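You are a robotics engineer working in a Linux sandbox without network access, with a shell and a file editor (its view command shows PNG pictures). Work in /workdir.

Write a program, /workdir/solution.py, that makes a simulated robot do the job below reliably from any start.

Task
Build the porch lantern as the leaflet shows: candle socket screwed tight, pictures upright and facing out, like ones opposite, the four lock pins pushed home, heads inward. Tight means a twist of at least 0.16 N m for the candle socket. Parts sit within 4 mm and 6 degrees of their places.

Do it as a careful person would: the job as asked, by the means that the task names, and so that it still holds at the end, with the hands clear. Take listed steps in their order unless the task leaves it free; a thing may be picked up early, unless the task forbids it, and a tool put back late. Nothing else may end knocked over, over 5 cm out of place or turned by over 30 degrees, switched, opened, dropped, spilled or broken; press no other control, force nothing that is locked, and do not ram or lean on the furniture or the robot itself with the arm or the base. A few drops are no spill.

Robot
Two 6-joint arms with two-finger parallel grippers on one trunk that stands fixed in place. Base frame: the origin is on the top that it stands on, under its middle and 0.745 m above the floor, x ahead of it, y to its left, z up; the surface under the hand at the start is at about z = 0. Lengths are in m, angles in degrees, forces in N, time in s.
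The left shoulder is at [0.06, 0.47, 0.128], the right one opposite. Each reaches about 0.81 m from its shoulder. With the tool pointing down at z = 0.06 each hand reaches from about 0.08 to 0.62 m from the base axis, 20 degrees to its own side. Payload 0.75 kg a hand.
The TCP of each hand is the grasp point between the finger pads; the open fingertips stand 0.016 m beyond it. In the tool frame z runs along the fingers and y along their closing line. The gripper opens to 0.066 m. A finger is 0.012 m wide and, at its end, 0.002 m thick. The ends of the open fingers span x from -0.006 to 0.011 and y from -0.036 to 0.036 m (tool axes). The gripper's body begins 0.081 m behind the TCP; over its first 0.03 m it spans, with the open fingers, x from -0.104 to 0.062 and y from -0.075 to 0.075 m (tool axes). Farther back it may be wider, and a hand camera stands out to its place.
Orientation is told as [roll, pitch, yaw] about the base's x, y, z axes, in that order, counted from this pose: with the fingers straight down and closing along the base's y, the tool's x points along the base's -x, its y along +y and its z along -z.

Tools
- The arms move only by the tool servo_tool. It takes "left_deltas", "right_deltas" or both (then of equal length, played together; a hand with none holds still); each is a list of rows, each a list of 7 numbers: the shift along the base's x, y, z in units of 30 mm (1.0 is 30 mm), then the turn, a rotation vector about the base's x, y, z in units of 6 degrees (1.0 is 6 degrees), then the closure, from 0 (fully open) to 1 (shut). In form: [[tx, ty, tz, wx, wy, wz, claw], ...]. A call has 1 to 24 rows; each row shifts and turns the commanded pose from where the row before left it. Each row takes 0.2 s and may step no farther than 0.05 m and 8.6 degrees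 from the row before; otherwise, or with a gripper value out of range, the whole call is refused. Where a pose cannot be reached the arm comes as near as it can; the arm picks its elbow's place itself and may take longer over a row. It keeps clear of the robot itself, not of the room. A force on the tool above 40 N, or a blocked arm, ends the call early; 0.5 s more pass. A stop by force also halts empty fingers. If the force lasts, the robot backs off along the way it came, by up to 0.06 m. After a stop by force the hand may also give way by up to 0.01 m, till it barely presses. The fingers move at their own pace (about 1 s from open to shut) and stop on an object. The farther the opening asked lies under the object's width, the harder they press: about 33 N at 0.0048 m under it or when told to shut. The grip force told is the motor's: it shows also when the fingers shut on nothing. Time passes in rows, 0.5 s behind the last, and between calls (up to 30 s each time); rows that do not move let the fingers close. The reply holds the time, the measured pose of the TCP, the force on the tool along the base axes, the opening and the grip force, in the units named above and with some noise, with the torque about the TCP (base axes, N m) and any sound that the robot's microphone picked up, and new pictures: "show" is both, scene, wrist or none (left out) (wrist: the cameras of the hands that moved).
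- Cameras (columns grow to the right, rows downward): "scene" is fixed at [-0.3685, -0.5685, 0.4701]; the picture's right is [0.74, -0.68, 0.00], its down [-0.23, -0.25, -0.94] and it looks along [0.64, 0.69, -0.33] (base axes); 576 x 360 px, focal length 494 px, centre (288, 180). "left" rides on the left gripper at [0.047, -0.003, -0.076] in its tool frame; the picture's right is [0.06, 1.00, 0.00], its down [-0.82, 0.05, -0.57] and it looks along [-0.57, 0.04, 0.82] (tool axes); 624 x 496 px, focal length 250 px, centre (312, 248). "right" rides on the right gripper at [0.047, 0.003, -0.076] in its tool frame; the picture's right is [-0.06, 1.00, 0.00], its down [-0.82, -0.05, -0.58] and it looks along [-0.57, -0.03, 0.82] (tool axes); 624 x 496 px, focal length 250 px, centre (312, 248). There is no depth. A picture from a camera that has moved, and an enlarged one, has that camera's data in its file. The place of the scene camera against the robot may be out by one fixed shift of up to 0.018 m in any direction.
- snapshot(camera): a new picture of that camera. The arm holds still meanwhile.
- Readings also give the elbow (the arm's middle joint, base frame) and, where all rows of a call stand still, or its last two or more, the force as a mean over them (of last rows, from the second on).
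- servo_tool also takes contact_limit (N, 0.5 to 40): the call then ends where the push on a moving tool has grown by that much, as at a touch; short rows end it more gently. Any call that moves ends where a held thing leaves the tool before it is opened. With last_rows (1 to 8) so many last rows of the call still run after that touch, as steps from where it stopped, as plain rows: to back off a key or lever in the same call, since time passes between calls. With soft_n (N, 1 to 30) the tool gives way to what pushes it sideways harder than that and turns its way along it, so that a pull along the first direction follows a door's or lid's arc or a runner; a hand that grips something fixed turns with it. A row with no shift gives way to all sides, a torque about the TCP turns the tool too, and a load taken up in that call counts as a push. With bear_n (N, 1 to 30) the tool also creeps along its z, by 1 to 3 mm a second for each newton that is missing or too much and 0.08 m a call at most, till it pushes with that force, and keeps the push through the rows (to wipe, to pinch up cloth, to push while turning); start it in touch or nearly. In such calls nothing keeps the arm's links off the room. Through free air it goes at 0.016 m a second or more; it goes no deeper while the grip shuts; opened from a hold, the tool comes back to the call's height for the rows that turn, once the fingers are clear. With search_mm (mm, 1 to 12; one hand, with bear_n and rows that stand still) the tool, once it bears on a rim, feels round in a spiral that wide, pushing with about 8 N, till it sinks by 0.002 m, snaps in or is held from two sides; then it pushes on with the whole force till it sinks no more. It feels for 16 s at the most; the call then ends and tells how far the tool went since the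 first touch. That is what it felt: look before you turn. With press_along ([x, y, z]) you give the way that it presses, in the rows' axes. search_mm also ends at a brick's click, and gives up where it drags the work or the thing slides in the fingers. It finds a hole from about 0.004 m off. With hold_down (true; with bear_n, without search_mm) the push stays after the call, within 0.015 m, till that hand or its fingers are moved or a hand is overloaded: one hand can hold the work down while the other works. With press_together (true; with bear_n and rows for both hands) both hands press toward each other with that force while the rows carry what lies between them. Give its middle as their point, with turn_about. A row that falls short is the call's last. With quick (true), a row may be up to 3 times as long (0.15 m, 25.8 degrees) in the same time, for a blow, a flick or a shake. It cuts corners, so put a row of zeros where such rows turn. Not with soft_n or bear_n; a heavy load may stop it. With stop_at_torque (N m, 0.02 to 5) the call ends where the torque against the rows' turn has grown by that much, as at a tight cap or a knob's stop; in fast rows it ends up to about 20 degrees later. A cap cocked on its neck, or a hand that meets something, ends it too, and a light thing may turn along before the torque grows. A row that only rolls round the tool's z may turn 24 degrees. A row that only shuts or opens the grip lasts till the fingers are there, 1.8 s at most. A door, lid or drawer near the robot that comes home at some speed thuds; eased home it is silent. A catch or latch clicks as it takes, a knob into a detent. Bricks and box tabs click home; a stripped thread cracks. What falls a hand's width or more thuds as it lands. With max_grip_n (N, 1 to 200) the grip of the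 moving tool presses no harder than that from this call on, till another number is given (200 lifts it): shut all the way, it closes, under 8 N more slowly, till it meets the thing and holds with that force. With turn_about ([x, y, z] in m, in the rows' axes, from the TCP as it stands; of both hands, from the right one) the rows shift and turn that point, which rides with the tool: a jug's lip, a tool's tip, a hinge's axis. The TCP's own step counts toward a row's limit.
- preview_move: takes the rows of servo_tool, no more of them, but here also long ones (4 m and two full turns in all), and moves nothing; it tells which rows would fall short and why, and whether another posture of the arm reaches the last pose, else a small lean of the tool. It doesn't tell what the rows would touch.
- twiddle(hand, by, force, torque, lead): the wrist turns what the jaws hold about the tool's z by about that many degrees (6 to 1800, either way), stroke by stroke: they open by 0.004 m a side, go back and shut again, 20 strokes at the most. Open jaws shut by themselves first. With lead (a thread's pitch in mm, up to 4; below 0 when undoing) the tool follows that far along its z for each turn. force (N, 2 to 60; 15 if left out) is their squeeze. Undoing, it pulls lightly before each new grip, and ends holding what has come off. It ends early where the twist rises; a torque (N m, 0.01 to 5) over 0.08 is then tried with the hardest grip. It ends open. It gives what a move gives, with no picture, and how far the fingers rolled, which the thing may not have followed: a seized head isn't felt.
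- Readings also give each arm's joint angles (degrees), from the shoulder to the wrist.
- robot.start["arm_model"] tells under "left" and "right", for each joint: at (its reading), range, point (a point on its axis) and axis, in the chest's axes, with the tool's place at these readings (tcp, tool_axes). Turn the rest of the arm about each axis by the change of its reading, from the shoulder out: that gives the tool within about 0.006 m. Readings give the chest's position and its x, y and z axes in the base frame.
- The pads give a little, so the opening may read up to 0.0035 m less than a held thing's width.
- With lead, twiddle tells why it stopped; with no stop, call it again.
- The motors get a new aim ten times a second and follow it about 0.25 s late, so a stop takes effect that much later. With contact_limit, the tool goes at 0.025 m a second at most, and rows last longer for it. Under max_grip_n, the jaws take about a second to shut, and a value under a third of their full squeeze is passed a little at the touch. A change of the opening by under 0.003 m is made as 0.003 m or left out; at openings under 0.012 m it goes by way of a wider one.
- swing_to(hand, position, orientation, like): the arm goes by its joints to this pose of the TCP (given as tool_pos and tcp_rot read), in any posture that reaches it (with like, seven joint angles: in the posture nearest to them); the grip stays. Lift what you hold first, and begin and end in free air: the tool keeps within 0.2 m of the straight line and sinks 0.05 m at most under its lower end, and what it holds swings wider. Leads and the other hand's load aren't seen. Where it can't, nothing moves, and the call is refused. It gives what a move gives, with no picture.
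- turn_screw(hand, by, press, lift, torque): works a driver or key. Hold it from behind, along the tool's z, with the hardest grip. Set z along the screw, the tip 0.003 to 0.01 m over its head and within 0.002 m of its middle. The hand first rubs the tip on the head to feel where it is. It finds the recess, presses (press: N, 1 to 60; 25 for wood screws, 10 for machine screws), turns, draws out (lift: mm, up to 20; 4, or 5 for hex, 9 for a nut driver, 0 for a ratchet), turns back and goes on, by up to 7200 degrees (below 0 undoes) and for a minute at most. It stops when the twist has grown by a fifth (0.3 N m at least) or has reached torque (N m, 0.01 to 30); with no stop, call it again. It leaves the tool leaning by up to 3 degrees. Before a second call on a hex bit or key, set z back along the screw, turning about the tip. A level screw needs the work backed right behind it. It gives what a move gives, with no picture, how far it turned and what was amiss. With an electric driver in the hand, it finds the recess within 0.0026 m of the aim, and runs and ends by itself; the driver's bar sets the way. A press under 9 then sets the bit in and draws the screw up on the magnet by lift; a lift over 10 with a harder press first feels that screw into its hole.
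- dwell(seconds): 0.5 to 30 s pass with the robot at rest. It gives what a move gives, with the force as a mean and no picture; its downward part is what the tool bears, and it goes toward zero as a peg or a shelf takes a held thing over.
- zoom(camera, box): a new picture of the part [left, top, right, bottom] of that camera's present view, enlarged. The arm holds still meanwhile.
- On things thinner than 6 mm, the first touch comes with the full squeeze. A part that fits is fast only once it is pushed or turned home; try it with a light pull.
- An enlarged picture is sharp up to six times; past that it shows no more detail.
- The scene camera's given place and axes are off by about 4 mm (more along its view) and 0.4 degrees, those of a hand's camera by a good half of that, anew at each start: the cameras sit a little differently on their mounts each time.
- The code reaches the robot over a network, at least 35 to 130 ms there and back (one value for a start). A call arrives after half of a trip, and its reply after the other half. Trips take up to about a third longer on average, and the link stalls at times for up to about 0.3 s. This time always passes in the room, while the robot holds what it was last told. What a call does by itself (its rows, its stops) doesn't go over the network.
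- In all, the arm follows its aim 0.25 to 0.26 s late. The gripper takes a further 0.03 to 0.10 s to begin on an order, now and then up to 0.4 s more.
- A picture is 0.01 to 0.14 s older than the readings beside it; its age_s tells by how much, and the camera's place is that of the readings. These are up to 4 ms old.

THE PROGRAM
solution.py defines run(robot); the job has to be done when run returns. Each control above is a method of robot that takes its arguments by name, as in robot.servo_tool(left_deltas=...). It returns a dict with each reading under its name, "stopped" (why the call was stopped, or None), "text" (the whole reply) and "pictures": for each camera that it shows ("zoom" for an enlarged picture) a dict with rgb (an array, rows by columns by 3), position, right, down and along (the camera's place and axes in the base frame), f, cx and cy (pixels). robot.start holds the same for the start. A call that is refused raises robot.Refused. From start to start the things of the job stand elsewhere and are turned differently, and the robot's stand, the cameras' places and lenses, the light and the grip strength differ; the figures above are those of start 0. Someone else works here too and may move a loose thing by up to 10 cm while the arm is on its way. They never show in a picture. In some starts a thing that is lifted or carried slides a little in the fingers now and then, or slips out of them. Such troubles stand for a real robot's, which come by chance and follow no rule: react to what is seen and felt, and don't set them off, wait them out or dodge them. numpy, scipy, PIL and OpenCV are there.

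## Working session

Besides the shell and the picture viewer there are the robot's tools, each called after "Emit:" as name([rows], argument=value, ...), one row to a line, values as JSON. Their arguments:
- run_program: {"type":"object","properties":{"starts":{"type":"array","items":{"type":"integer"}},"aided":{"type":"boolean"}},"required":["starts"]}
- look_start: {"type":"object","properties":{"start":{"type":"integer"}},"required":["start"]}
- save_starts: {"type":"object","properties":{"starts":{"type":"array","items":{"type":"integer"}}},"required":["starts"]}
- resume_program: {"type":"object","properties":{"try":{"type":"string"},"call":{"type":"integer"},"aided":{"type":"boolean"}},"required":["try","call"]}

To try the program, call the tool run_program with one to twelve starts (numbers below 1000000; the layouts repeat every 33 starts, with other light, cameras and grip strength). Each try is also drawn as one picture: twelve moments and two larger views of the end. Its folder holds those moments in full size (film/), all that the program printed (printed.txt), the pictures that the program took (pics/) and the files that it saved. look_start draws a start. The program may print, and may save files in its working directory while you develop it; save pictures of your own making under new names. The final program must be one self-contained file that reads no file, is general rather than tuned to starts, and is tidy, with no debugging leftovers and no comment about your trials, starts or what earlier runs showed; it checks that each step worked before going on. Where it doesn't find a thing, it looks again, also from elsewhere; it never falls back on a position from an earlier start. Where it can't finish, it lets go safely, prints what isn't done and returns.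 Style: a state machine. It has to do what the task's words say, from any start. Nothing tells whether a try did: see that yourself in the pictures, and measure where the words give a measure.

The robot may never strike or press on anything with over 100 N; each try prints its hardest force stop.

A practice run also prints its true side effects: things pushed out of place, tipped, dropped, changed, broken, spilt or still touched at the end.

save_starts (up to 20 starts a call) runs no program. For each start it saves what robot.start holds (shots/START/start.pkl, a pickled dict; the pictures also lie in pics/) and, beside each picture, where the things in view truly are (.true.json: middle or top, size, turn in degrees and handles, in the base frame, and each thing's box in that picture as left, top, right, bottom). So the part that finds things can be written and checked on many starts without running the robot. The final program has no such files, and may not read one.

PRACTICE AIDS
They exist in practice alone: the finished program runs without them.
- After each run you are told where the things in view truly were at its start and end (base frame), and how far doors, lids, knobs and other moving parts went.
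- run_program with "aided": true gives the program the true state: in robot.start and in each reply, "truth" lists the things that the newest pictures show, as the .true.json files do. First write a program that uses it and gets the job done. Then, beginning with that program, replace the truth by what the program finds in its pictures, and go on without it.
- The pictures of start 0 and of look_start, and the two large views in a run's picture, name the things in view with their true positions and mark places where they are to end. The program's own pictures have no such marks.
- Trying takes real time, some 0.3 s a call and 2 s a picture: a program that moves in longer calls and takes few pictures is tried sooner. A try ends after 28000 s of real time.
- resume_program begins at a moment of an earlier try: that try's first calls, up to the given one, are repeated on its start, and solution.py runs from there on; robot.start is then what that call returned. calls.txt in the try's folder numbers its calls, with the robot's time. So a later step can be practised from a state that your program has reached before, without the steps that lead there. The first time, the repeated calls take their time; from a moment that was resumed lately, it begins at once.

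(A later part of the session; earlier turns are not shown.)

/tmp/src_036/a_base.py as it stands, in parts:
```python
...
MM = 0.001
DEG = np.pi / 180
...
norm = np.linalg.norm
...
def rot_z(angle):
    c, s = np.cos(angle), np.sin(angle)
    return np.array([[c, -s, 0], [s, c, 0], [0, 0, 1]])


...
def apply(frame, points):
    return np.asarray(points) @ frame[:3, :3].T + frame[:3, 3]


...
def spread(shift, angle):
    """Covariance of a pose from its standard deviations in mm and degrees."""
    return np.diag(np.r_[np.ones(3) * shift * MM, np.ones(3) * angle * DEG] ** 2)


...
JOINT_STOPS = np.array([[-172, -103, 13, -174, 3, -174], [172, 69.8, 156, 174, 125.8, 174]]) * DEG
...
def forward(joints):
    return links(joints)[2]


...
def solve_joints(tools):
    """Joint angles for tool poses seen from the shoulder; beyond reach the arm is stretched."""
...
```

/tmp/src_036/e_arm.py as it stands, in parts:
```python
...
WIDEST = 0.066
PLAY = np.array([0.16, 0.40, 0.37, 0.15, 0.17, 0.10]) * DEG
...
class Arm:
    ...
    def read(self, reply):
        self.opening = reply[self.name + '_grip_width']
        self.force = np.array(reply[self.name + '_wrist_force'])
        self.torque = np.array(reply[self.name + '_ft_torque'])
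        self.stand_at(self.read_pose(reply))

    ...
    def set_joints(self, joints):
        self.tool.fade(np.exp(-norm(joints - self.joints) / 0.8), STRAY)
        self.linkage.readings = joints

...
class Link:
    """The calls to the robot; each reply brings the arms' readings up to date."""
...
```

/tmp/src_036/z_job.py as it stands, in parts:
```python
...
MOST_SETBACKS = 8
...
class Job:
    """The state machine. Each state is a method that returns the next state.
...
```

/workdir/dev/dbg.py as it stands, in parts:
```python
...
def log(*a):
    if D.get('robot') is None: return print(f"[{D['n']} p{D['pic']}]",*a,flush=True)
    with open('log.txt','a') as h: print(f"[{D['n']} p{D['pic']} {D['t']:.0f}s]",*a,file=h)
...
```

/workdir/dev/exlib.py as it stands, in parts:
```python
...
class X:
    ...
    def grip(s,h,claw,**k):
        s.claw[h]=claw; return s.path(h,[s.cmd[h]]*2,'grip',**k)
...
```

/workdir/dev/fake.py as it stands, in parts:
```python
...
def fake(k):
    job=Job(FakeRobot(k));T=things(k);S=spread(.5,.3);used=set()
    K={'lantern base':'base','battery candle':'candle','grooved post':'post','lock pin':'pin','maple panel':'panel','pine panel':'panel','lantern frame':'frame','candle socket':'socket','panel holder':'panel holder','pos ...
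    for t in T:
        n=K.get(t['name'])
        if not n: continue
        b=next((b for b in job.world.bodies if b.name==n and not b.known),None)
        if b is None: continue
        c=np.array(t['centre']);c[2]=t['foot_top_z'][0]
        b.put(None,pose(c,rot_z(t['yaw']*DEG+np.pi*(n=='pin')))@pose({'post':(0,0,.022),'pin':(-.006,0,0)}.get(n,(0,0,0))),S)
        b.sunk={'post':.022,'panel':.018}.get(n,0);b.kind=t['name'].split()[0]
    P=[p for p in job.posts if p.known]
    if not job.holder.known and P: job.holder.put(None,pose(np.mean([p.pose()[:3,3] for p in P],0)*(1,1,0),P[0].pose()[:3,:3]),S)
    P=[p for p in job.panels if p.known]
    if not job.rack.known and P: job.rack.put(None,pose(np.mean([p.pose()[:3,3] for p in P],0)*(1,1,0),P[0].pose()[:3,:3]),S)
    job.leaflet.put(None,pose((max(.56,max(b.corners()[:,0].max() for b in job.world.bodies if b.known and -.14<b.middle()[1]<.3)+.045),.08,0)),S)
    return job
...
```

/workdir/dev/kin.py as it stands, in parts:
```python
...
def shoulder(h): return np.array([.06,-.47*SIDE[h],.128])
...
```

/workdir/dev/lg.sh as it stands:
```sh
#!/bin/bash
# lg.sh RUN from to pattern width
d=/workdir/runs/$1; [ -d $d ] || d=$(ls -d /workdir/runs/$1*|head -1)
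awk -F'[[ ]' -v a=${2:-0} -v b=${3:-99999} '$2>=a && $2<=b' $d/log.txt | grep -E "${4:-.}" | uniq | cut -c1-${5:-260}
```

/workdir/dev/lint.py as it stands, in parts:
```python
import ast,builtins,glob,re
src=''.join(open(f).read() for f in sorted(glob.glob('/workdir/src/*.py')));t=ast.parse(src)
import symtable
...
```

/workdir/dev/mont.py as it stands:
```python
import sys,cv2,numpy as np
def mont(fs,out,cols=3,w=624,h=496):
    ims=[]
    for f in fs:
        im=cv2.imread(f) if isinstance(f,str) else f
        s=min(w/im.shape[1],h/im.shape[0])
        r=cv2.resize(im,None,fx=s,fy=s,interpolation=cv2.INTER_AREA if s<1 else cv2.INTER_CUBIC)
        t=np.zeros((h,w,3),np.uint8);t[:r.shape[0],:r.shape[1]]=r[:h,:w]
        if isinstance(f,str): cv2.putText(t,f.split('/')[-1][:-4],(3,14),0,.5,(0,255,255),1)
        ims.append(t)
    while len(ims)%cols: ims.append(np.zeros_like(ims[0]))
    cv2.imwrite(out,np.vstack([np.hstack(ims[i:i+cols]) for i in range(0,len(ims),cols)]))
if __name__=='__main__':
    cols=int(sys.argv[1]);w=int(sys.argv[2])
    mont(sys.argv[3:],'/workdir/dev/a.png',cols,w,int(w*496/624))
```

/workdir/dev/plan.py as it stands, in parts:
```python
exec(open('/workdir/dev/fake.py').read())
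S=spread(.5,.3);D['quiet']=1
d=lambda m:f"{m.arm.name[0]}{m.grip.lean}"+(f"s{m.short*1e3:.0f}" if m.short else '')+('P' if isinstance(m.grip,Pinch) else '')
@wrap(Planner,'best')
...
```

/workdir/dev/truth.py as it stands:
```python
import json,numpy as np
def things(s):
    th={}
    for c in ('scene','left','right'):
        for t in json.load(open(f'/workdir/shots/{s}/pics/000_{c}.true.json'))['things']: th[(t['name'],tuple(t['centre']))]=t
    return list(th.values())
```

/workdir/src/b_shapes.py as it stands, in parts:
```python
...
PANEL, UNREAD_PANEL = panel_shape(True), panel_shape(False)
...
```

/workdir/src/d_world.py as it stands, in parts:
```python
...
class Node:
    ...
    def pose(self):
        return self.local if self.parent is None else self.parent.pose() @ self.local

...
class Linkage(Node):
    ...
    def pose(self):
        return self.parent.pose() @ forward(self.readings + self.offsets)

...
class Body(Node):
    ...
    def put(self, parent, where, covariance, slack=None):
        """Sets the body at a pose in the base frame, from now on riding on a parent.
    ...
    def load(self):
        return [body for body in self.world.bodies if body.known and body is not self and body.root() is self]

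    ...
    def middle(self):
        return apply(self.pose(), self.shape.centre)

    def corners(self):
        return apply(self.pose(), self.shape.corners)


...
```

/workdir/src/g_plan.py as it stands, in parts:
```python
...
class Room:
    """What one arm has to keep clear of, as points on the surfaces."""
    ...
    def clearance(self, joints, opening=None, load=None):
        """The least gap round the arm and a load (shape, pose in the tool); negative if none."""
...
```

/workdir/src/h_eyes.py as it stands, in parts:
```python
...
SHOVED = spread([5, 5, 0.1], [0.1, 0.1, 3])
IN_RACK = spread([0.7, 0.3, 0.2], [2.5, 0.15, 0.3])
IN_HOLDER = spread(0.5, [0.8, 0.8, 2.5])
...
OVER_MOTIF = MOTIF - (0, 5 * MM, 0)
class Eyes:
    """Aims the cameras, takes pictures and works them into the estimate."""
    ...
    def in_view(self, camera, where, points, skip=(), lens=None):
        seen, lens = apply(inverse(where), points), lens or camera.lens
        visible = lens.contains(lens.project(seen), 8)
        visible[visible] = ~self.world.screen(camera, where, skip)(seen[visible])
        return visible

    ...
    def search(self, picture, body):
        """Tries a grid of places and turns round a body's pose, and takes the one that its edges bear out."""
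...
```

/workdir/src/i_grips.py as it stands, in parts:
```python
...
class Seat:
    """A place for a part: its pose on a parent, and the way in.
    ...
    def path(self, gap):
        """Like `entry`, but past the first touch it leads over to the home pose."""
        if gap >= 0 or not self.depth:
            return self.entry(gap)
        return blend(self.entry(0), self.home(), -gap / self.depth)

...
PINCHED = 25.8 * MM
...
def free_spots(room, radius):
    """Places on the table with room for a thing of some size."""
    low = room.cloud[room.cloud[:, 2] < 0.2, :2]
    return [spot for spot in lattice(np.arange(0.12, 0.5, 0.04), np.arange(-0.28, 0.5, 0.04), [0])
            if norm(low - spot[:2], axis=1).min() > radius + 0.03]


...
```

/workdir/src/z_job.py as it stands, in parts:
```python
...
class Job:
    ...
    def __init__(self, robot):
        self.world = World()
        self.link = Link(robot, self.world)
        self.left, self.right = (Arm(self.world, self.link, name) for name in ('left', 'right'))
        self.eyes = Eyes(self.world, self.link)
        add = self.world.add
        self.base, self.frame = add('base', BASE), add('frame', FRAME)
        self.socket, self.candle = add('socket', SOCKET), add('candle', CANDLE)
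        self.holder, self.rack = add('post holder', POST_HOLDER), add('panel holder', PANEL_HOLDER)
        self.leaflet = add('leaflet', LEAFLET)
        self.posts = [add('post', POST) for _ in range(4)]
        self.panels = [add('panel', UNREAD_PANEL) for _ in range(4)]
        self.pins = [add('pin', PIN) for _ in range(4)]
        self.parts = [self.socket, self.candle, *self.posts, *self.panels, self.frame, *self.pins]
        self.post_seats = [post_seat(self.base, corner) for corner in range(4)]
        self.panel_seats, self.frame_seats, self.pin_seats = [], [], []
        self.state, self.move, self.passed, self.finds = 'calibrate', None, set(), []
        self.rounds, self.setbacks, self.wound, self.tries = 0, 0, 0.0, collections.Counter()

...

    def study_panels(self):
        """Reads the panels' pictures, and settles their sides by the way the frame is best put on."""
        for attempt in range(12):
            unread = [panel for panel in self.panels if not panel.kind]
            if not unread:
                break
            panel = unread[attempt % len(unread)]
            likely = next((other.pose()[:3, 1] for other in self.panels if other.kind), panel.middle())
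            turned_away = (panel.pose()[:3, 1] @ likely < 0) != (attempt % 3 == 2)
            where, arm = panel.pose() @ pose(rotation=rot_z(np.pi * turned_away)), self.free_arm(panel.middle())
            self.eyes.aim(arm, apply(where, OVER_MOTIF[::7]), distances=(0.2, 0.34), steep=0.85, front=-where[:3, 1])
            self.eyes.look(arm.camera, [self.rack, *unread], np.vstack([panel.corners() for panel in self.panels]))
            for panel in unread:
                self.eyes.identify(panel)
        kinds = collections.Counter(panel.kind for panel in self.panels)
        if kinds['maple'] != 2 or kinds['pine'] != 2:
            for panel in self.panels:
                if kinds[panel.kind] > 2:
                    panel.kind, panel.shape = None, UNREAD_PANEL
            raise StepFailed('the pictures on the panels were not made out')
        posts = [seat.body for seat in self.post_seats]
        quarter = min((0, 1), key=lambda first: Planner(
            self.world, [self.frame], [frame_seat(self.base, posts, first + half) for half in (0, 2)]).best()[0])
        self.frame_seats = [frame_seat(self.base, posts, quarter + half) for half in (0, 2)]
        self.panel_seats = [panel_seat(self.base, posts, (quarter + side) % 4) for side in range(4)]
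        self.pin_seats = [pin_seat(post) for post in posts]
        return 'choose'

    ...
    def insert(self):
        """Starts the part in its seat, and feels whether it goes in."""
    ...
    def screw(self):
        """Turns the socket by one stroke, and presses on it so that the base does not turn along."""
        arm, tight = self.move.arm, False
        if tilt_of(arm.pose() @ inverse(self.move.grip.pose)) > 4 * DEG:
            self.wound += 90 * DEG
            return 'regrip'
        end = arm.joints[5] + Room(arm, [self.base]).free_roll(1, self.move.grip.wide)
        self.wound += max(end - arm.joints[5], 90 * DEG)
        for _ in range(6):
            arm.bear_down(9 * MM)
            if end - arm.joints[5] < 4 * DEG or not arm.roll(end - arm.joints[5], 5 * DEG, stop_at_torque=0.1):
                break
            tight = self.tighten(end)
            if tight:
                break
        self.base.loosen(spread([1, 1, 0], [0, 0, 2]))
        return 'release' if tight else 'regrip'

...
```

```bash
cd /workdir; cat > dev/sim.py <<'EOF'
"""Offline run of planner, routes and views with ideal sensing. usage: sim.py "list of starts" [v]"""
import sys,os,glob,pickle,time,traceback,resource
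os.chdir('/workdir');sys.path.insert(0,'/workdir/dev')
from truth import things
SRC=os.environ.get('SRC','/workdir/src')
exec(''.join(open(f).read() for f in sorted(glob.glob(SRC+'/*.py'))),globals())
cv2.setNumThreads(1)
VERB=len(sys.argv)>2;S=spread(.3,.1);PLAY=PLAY*0;OUT=[];Z={}
def note(*a):
    OUT.append(' '.join(map(str,a)))
    if VERB: print(*a,flush=True)
def nm(b): return b.name.replace(' ','')+(str([x for x in b.world.bodies if x.name==b.name].index(b)) if b.name in('post','panel','pin') else '')
class FakeRobot:
    Refused=KeyError
    def __init__(s,k): s.start=pickle.load(open(f'/workdir/shots/{k%33}/start.pkl','rb'))
def call(s,name,**k):
    job=Z['job'];Z['n']+=1
    for a in s.world.arms:
        if a.name+'_deltas' in k:
            a.set_joints(solve_joints(a.command));o=(1-a.closure)*WIDEST
            if a.closure==1:
                o=a.grip.width-1.2*MM if a.held else PINCHED-1.2*MM if isinstance(job.move.grip,Pinch) else job.move.grip.width-1.2*MM
            a.opening=o;a.force=np.zeros(3)
            if job.move and not Z.get('travel'):
                c=Room(a,[job.move.body]+([job.base] if job.move.body in(job.socket,) else []),slack=4*MM).clearance(a.joints)
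                if c<-1.5*MM and c>-1 and not isinstance(job.move.grip,Pinch) and Z.get('hit')!=(job.state,job.rounds): Z['hit']=(job.state,job.rounds);note(f'HIT{c*1e3:.0f}@{job.state}')
                if (np.minimum(a.joints-JOINT_STOPS[0],JOINT_STOPS[1]-a.joints)<1e-3).any() and Z.get('lim')!=(job.state,job.rounds): Z['lim']=(job.state,job.rounds);note(f'LIMIT@{job.state}')
    st=None
    if 'stop_at_torque' in k:
        Z['strokes']+=1;st='torque' if Z['strokes']>3 else None
    return dict(stopped=st,text='')
Link.call=call
_travel=travel
def travel(a,j):
    Z['travel']=1
    try: _travel(a,j)
    finally: Z['travel']=0
def look(s,cam,watched,points=None,margin=0):
    s.picture=cam.lens;cam.lens.camera=cam;return list(watched)
Eyes.look=look
def orient(s,b): b.votes[0]+=1;return False
Eyes.orient=orient
def identify(s,p):
    cam=s.picture.camera;w=Z['front'][p][1]
    if s.in_view(cam,cam.pose(),apply(w,OVER_MOTIF)).mean()>.3: p.put(p.parent,w,S,IN_RACK);p.kind,p.shape=Z['front'][p][0],PANEL
Eyes.identify=identify
_aim=Eyes.aim
def aim(s,arm,points,skip=(),*a,**k):
    _aim(s,arm,points,skip,*a,**k);v=s.in_view(arm.camera,arm.camera.pose(),points,skip).mean();d=norm(arm.camera.pose()[:3,3]-points.mean(0))
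    if v<.25 and Z['job'].state!='study_panels' or d>.5: note(f"BLIND{v:.2f}/{d:.2f}@{Z['job'].state}")
Eyes.aim=aim
def doubt(s,b):
    a=RANDOM.uniform(0,7);return np.array([np.cos(a),np.sin(a),0])*s.play*(.8 if Z['job'].state=='align' and RANDOM.random()<.5 else .3)
Seat.doubt=doubt;Seat.depth_doubt=lambda s,b:.5*MM
Job.tighten=lambda s,e:True
_ap=Job.approach
def approach(s):
    m=s.move;note(f"{nm(m.body)}:{m.arm.name[0]}{m.grip.lean}"+'k'*(m.grip.skew>0)+(f"s{m.short*1e3:.0f}" if m.short else '')+'P'*isinstance(m.grip,Pinch)+('>' if m.then else 'T' if m.seat and not m.seat.parent else ''));return _ap(s)
Job.approach=approach
def setup(k):
    global RANDOM
    RANDOM=np.random.default_rng(k);job=Job(FakeRobot(k));Z.clear();Z.update(job=job,n=0,strokes=0,front={})
    K={'lantern base':'base','battery candle':'candle','grooved post':'post','lock pin':'pin','maple panel':'panel','pine panel':'panel','lantern frame':'frame','candle socket':'socket','panel holder':'panel holder','post holder':'post holder'}
    flip=RANDOM.integers(2)
    for t in things(k%33):
        n=K.get(t['name']);b=next((b for b in job.world.bodies if b.name==n and not b.known),None)
        if b is None: continue
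        c=np.array(t['centre']);c[2]=t['foot_top_z'][0]
        b.put(None,pose(c,rot_z(t['yaw']*DEG+np.pi*(n=='pin')))@pose({'post':(0,0,.022),'pin':(-.006,0,0)}.get(n,(0,0,0))),S,SHOVED)
        b.sunk={'post':.022,'panel':.018}.get(n,0)
        if n=='panel': Z['front'][b]=(t['name'].split()[0],b.pose()@pose(rotation=rot_z(np.pi*flip)))
    for h,P in((job.holder,job.posts),(job.rack,job.panels)):
        P=[p for p in P if p.known]
        if not h.known and len(P)==4: h.put(None,pose(np.mean([p.pose()[:3,3] for p in P],0)*(1,1,0),P[0].pose()[:3,:3]),S,SHOVED)
        if len(P)<4: return None
        for p in P: p.put(h,p.pose(),S,IN_HOLDER)
    job.leaflet.put(None,pose((max(.56,max(b.corners()[:,0].max() for b in job.world.bodies if b.known and -.14<b.middle()[1]<.3)+.045),.08,0)),S)
    for a in job.world.arms:
        a.linkage.offsets=RANDOM.normal(0,[1,.7,.7,3,2,3])*DEG;a.shoulder.local=a.nominal@pose(RANDOM.normal(0,.004,3))
        j=np.array([-25*a.side,-42,108,0,80,0])*DEG;a.set_joints(j);a.command=forward(j)
    for b in job.world.bodies:
        if not b.known:
            sp=free_spots(Room(job.left,job.world.arms),b.shape.radius);b.put(None,pose(sp[RANDOM.integers(len(sp))],rot_z(RANDOM.uniform(0,7))),S,SHOVED);note('?'+nm(b))
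    job.passed|={'calibrate','survey','posts'};job.state='choose';job.finds=[job.frame,*job.pins]
    return job
def simulate(job):
    while job.state:
        try:
            if job.state=='survey': note('SURVEY');break
            job.state=getattr(job,job.state)()
        except (StepFailed,ValueError) as e:
            note(f'<<{job.state}: {e}>>');job.setbacks+=1;job.state='recover' if job.setbacks<MOST_SETBACKS else 'give_up'
print_=print
if __name__=='__main__':
  for k in eval(sys.argv[1]):
    OUT.clear();t=time.process_time();job=setup(k)
    if job is None: print_(k,'incomplete truth',flush=True);continue
    print=lambda *a,**k: print_(*a,**k) if VERB else None
    try: simulate(job)
    except Exception: note(traceback.format_exc()[-600:])
    print_(k,'OK' if all(b.fast for b in job.parts) else 'FAIL',' '.join(OUT),f"| {Z['n']} calls {time.process_time()-t:.0f}s {resource.getrusage(0).ru_maxrss/1e3:.0f}MB",flush=True)
EOF
export OMP_NUM_THREADS=1 OPENBLAS_NUM_THREADS=1; (timeout 560 python dev/sim.py "[31]" > /tmp/s31.txt 2>&1 &) ; timeout 560 python dev/sim.py "[22]" 2>&1 | tail -5; sleep 5; tail -5 /tmp/s31.txt; free -m
```

```text
22 OK ?pin3 socket:l0 candle:l0 post1:l24 post0:l0 post2:l0 post3:l0 panel0:l40s24 panel2:r8> panel2:l75 panel1:r64s56 panel3:r0> panel3:l75 frame:l0 pin1:l24s12 pin1:l24P pin2:l8s17 pin2:l8P pin3:l32s17 pin3:l0P pin0:l32s17 pin0:l0P | 1032 calls 142s 120MB
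               total        used        free      shared  buff/cache   available
Mem:            3984         466        3364          13         431        3517
Swap:              0           0           0
```

```bash
cd /workdir; cat /tmp/s31.txt; rm -rf /tmp/src_a; cp -r src /tmp/src_a; export OMP_NUM_THREADS=1 OPENBLAS_NUM_THREADS=1 SRC=/tmp/src_a; (nohup nice python dev/sim.py "[8,10,11,17,23,24,30,2,16,0,1,3,4,5,6,7]" > /tmp/sa.txt 2>&1 &); (nohup nice python dev/sim.py "[26,27,28,32,18,29,9,12,13,14,15,19,20,21,25]" > /tmp/sb.txt 2>&1 &); ls runs/036_start253 | grep -v "^[ow][0-9]" | head -30 | tr '\n' ' '; dev/lg.sh 036_start253 150 200 "==|FAILED|MOVE|grip|thud|mv|\['" 200
```

```text
31 OK base:l0T socket:r0 candle:r16 post2:l24 post1:l24 post0:l0 post3:l0 panel0:r32s24 panel2:r30> panel2:l48 panel1:r32s24 panel3:r30> panel3:l64 frame:l16 pin0:l24s12 pin0:r24P pin2:l24s17 pin2:r0P pin3:l32s17 pin3:l0P pin1:l-40kT pin1:l8s12 pin1:l0P | 1131 calls 146s 120MB
calls.txt end.pkl film film.png log.txt moves.txt pics printed.txt s0000_calibrate.pkl s0067_survey.pkl s0152_approach.pkl s0152_choose.pkl s0165_grasp.pkl s0180_carry.pkl s0182_recover.pkl s0184_choose.pkl s0184_survey.pkl s0269_recover.pkl s0271_choose.pkl s0271_survey.pkl s0347_recover.pkl s0349_choose.pkl s0349_survey.pkl s0429_recover.pkl s0431_choose.pkl s0431_survey.pkl s0516_recover.pkl s0518_choose.pkl s0518_survey.pkl s0599_recover.pkl [150 p66 288s]  mv r 12  at [307.2 -21.5 306.8] miss [ 0.9  2.2 -3.5] [-0.3  0.1 -0.1] F [-8.7, -10.3, -7.8] Mz 0.0 w 66.1 eq [0.1, 0.6, -0.3, -0.2, -0.1, 0.2] sag [0.1, 0.4, 0.6, -0.1, 0.0, 0.0]
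[152 p68 288s] == choose real 449 cpu 54
[152 p68 288s] PLAN 1.4 socket left grip65 lean0 [ 0.  0. 33.] -> [345.  70.  34.] short0 2s
[152 p68 288s] == approach real 452 cpu 56
[152 p68 288s] MOVE socket left grip65 lean0 [ 0.  0. 33.] -> [345.  70.  34.] short0
[155 p68 299s]  mv r 26  at [ 268.3 -380.2  353.5] miss [-2.3 -2.2  2.1] [ 0.2 -0.4 -0.2] F [3.5, -0.4, 6.6] Mz 0.11 w 66.1 eq [-0.3, -0.6, -0.0, 0.1, 0.2, -0.1] sag [-0.0, 0.1, 0.6, -0.1, 0.1, -0.0]
[156 p68 300s]  grip l 56.0 -> 56.0 0.0 shift [ 0.  -0.  -0.1]
[159 p68 310s]  mv l 38  at [207.7 -80.5  95.5] miss [-6.1  0.2 -7.5] [ 0.6 -0.2 -0. ] F [-3.9, 17.7, -1.8] Mz 0.02 w 56.0 eq [-0.7, -0.4, 2.2, 0.3, -1.3, -0.6] sag [0.1, 0.0, 0.6, 0.0, -0.0, -0.1]
[160 p68 311s]  mv l 1  at [213.3 -80.2  94.9] miss [-0.5  0.5 -8.1] [0.7 0.3 0. ] F [-7.0, 23.3, -5.3] Mz 0.02 w 56.0 eq [0.0, 0.5, 0.6, -0.2, -0.4, -0.0] sag [0.1, 0.3, 0.9, -0.0, -0.2, -0.1]
[163 p69 314s]  mv l 4  at [213.7 -79.3  46.3] miss [ -0.1   1.  -11.8] [ 1.2  0.1 -0.2] F [6.2, -26.4, 1.2] Mz 0.01 w 56.0 eq [-0.0, 1.4, -0.4, 0.2, 0.2, 0.1] sag [0.1, 0.6, 0.7, 0.0, -0.1, -0.0]
[164 p69 315s]  mv l 1  at [213.8 -79.3  46.7] miss [  0.    1.  -11.5] [1.  0.6 0. ] F [7.3, -27.1, 1.0] Mz -0.06 w 56.0 eq [0.1, 1.3, -0.3, -0.3, 0.1, 0.1] sag [0.1, 0.9, 0.6, -0.1, -0.1, 0.0]
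[165 p70 315s] == grasp real 480 cpu 58
[172 p70 324s]  grip l 0.0 -> 40.9 33.9 shift [0.1 0.1 0. ]
[180 p72 331s] == carry real 502 cpu 59
[182 p72 332s] FAILED carry the socket slipped out of the left hand
[182 p72 332s] == recover real 514 cpu 59
[184 p72 339s] == choose real 516 cpu 59
[184 p72 339s] == survey real 516 cpu 59
[185 p72 341s]  grip l 66.0 -> 66.1 0.1 shift [ 0.  -0.2  1.1]
[188 p72 349s]  mv l 14  at [133.1  95.3 364. ] miss [-1.4 -0.5  0.4] [ 0.  -0.2  0. ] F [1.9, -2.9, -2.9] Mz -0.13 w 66.1 eq [-0.3, 0.1, -0.2, 0.3, 0.1, -0.2] sag [-0.0, 1.0, 0.5, 0.0, -0.0, -0.0]
[191 p73 355s]  mv l 12  at [174.8 228.  375.2] miss [-1.4  2.   3. ] [-0.7 -0.3  0.3] F [3.6, -8.7, 8.6] Mz 0.07 w 66.1 eq [-0.1, -0.6, -0.0, -0.0, -0.1, -0.4] sag [-0.1, 0.7, 0.4, 0.0, -0.0, -0.2]
[194 p74 361s]  mv l 10  at [222.  175.2 357.2] miss [0.2 0.1 0.7] [ 0.1 -0.1 -0.4] F [4.0, -8.5, 8.4] Mz 0.03 w 66.1 eq [0.1, 0.0, -0.2, -0.1, 0.1, 0.5] sag [-0.0, 0.7, 0.3, -0.0, 0.0, 0.0]
[197 p75 367s]  mv l 7  at [188.3 248.5 325.4] miss [0.1 1.5 1.7] [-0.2  0.  -0.1] F [2.3, -5.4, 3.5] Mz -0.14 w 66.1 eq [0.2, -0.3, -0.1, -0.1, 0.2, 0.3] sag [0.1, 0.6, 0.3, -0.1, 0.1, 0.2]
[200 p76 372s]  mv l 15  at [202.  115.3 371.5] miss [-0.  -0.4 -1.3] [0.1 0.1 0.3] F [-3.4, 11.7, -11.8] Mz 0.02 w 66.1 eq [-0.0, 0.1, 0.1, 0.0, -0.0, -0.4] sag [0.1, 0.6, 0.3, -0.1, 0.1, -0.0]
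```

```bash
cd /workdir; sed -n 171,184p runs/036_start253/calls.txt | cut -c1-160; dev/lg.sh 036_start253 172 183 . 330; grep -h "JUMP" runs/036_*/log.txt | wc -l; for d in runs/035_* runs/036_*; do python - "$d" <<'EOF'
import sys,re,numpy as np
d=sys.argv[1];out=[];cur=None
for l in open(d+'/log.txt'):
    m=re.search(r'MOVE (\w+)',l)
    if m: cur=m.group(1)
    m=re.search(r'inhand \[(.*)\]',l)
    if m:
        v=np.array(m.group(1).split(),float)
        if (np.abs(v[:3]).max()>6 and not cur.startswith('p') or np.abs(v[3:]).max()>7) and not any(o.startswith(cur) for o in out): out.append(f'{cur}{v.tolist()}')
if out: print(d[5:],' '.join(out)[:300])
EOF
done
```

```text
171 322.1 s servo_tool
172 324.0 s servo_tool
173 324.1 s zoom
174 325.6 s servo_tool
175 326.6 s servo_tool
176 327.7 s servo_tool
177 328.7 s servo_tool
178 329.7 s servo_tool
179 330.7 s servo_tool
180 330.8 s zoom
181 332.1 s swing_to
182 337.6 s servo_tool
183 338.4 s swing_to
184 339.2 s swing_to
[172 p70 324s]  grip l 0.0 -> 40.9 33.9 shift [0.1 0.1 0. ]
[173 p71 324s] o071 left z2.0 socket 342 0.94 s1.4 1.9
[179 p71 331s]  adv l left -3.6 (lat|left|F) 1.1|15.4|6 1.4|13.2|8 0.4|7.2|6 0.8|4.7|4 0.4|1.3|8 1.9|-3.6|2 rot [-0.1  0.1 -0.1] w 40.9
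[180 p72 331s] o072 left z2.0 socket 331 0.93 s0.1 0.0
[180 p72 331s] == carry real 502 cpu 59
[182 p72 332s] FAILED carry the socket slipped out of the left hand
[182 p72 332s] == recover real 514 cpu 59
303
035_start21 socket[2.6, -3.0, 1.7, -5.6, -8.0, -0.0]
035_start7 candle[-0.4, -0.4, -11.9, -0.7, 0.6, -0.1]
```

```bash
cd /workdir; cat /tmp/sa.txt /tmp/sb.txt | cut -c1-420; dev/lg.sh 036_start147 0 9999 "^\[[0-9]+ p[0-9]+ [0-9]+s\] o[0-9]+ .* z[2-6].* candle" 140 | head -8
```

```text
[375 p65 654s] o065 right z2.8 candle 136 0.66 s2.0 1.3
[378 p66 658s] o066 right z2.0 candle 136 0.83 s1.7 0.5
```

```bash
cd /workdir; ps aux | grep sim.py | head -3 | cut -c1-150; cat /tmp/sa.txt /tmp/sb.txt; dev/lg.sh 036_start147 0 9999 "o0[0-9]+ .*(candle|socket) [0-9]{3}" 140 | head -20; python dev/mont.py 3 520 runs/036_start147/o065.jpg runs/036_start147/o066.jpg runs/036_start253/o075.jpg
```

```text
agent     5584  0.0  0.0   4320  2608 ?        S    21:25   0:00 grep sim.py
[86 p28 180s] o028 right z1.0 base 88 0.70 s1.1 0.7|frame 69 0.72 s0.6 0.2|candle 52 0.64 s1.1 0.3|socket 125 0.54 s4.4 1.5|socket 125 0.58 
[97 p37 193s] o037 right z1.0 Gpanelholder 313 0.77 s2.3 4.7|base 69 0.68 s0.9 1.1|panelholder 87 0.51 s1.6 3.7|panel0 40 0.95 s0.7 1.1|pane
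[104 p39 209s] o039 left z1.0 Gpostholder 196 0.66 s3.5 4.5|base 65 0.71 s0.8 0.5|frame 94 0.84 s2.6 2.7|post0 41 0.69 s2.0 2.5|post1 63 0.5
[155 p46 297s] o046 left z3.2 base 51 0.71 s0.6 0.4|base 51 0.80 s0.4 0.6 JUMP|socket 379 0.93 s1.4 1.0
[158 p47 300s] o047 left z2.5 base 20 0.86 s0.3 0.1|socket 369 0.92 s1.1 0.3
[168 p48 310s] o048 left z2.1 base 10 0.85 s0.0 0.0|socket 301 0.93 s0.6 0.9|candle 19 0.70 s2.4 1.9
[177 p49 319s] o049 left z2.1 base 40 0.90 s0.0 0.0|socket 301 0.91 s0.1 0.1|candle 26 0.80 s0.4 0.1
[193 p50 347s] o050 left z2.4 socket 351 0.88 s0.7 0.6
[197 p51 357s] o051 left z3.3 socket 390 0.90 s0.7 0.4
[200 p52 360s] o052 left z2.6 socket 388 0.92 s0.9 0.3
[210 p53 370s] o053 left z2.2 socket 310 0.94 s0.5 0.7
[216 p54 376s] o054 left z2.2 socket 308 0.94 s0.2 0.1
[221 p55 392s] o055 left z2.2 base 73 0.88 s1.3 1.1|socket 312 0.95 s0.1 0.0
[222 p56 392s] o056 left z2.5 base 28 0.97 s0.2 0.0|socket 353 0.95 s0.0 0.0
[227 p59 400s] o059 right z5.8 Gpanelholder 179 0.70 s0.6 0.5|Gpostholder 49 0.49 s0.7 BAD 0.9|base 162 0.81 s1.1 0.5|socket 141 0.85 s1.7 0
[230 p60 403s] o060 left z2.2 base 74 0.80 s0.5 0.1|socket 311 0.95 s0.2 0.0
[257 p61 448s] o061 left z1.5 Gbase 442 0.78 s0.8 0.3|Gpostholder 24 0.60 s0.6 0.4|base 215 0.73 s1.5 0.6|socket 225 0.86 s1.0 0.6|postholde
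[286 p62 501s] o062 left z1.5 Gbase 431 0.74 s1.1 0.5|Gpostholder 43 0.49 s0.8 BAD 0.4|base 207 0.78 s1.3 0.3|socket 225 0.87 s1.2 0.9|posth
[315 p63 552s] o063 left z1.5 Gbase 436 0.73 s1.1 0.7|Gpostholder 26 0.63 s0.4 0.1|base 212 0.76 s1.1 0.4|socket 225 0.88 s1.4 1.0|postholde
[368 p64 619s] o064 left z2.4 Gbase 416 0.89 s1.2 0.6|base 56 0.89 s0.7 1.0|socket 360 0.89 s0.9 0.6
```

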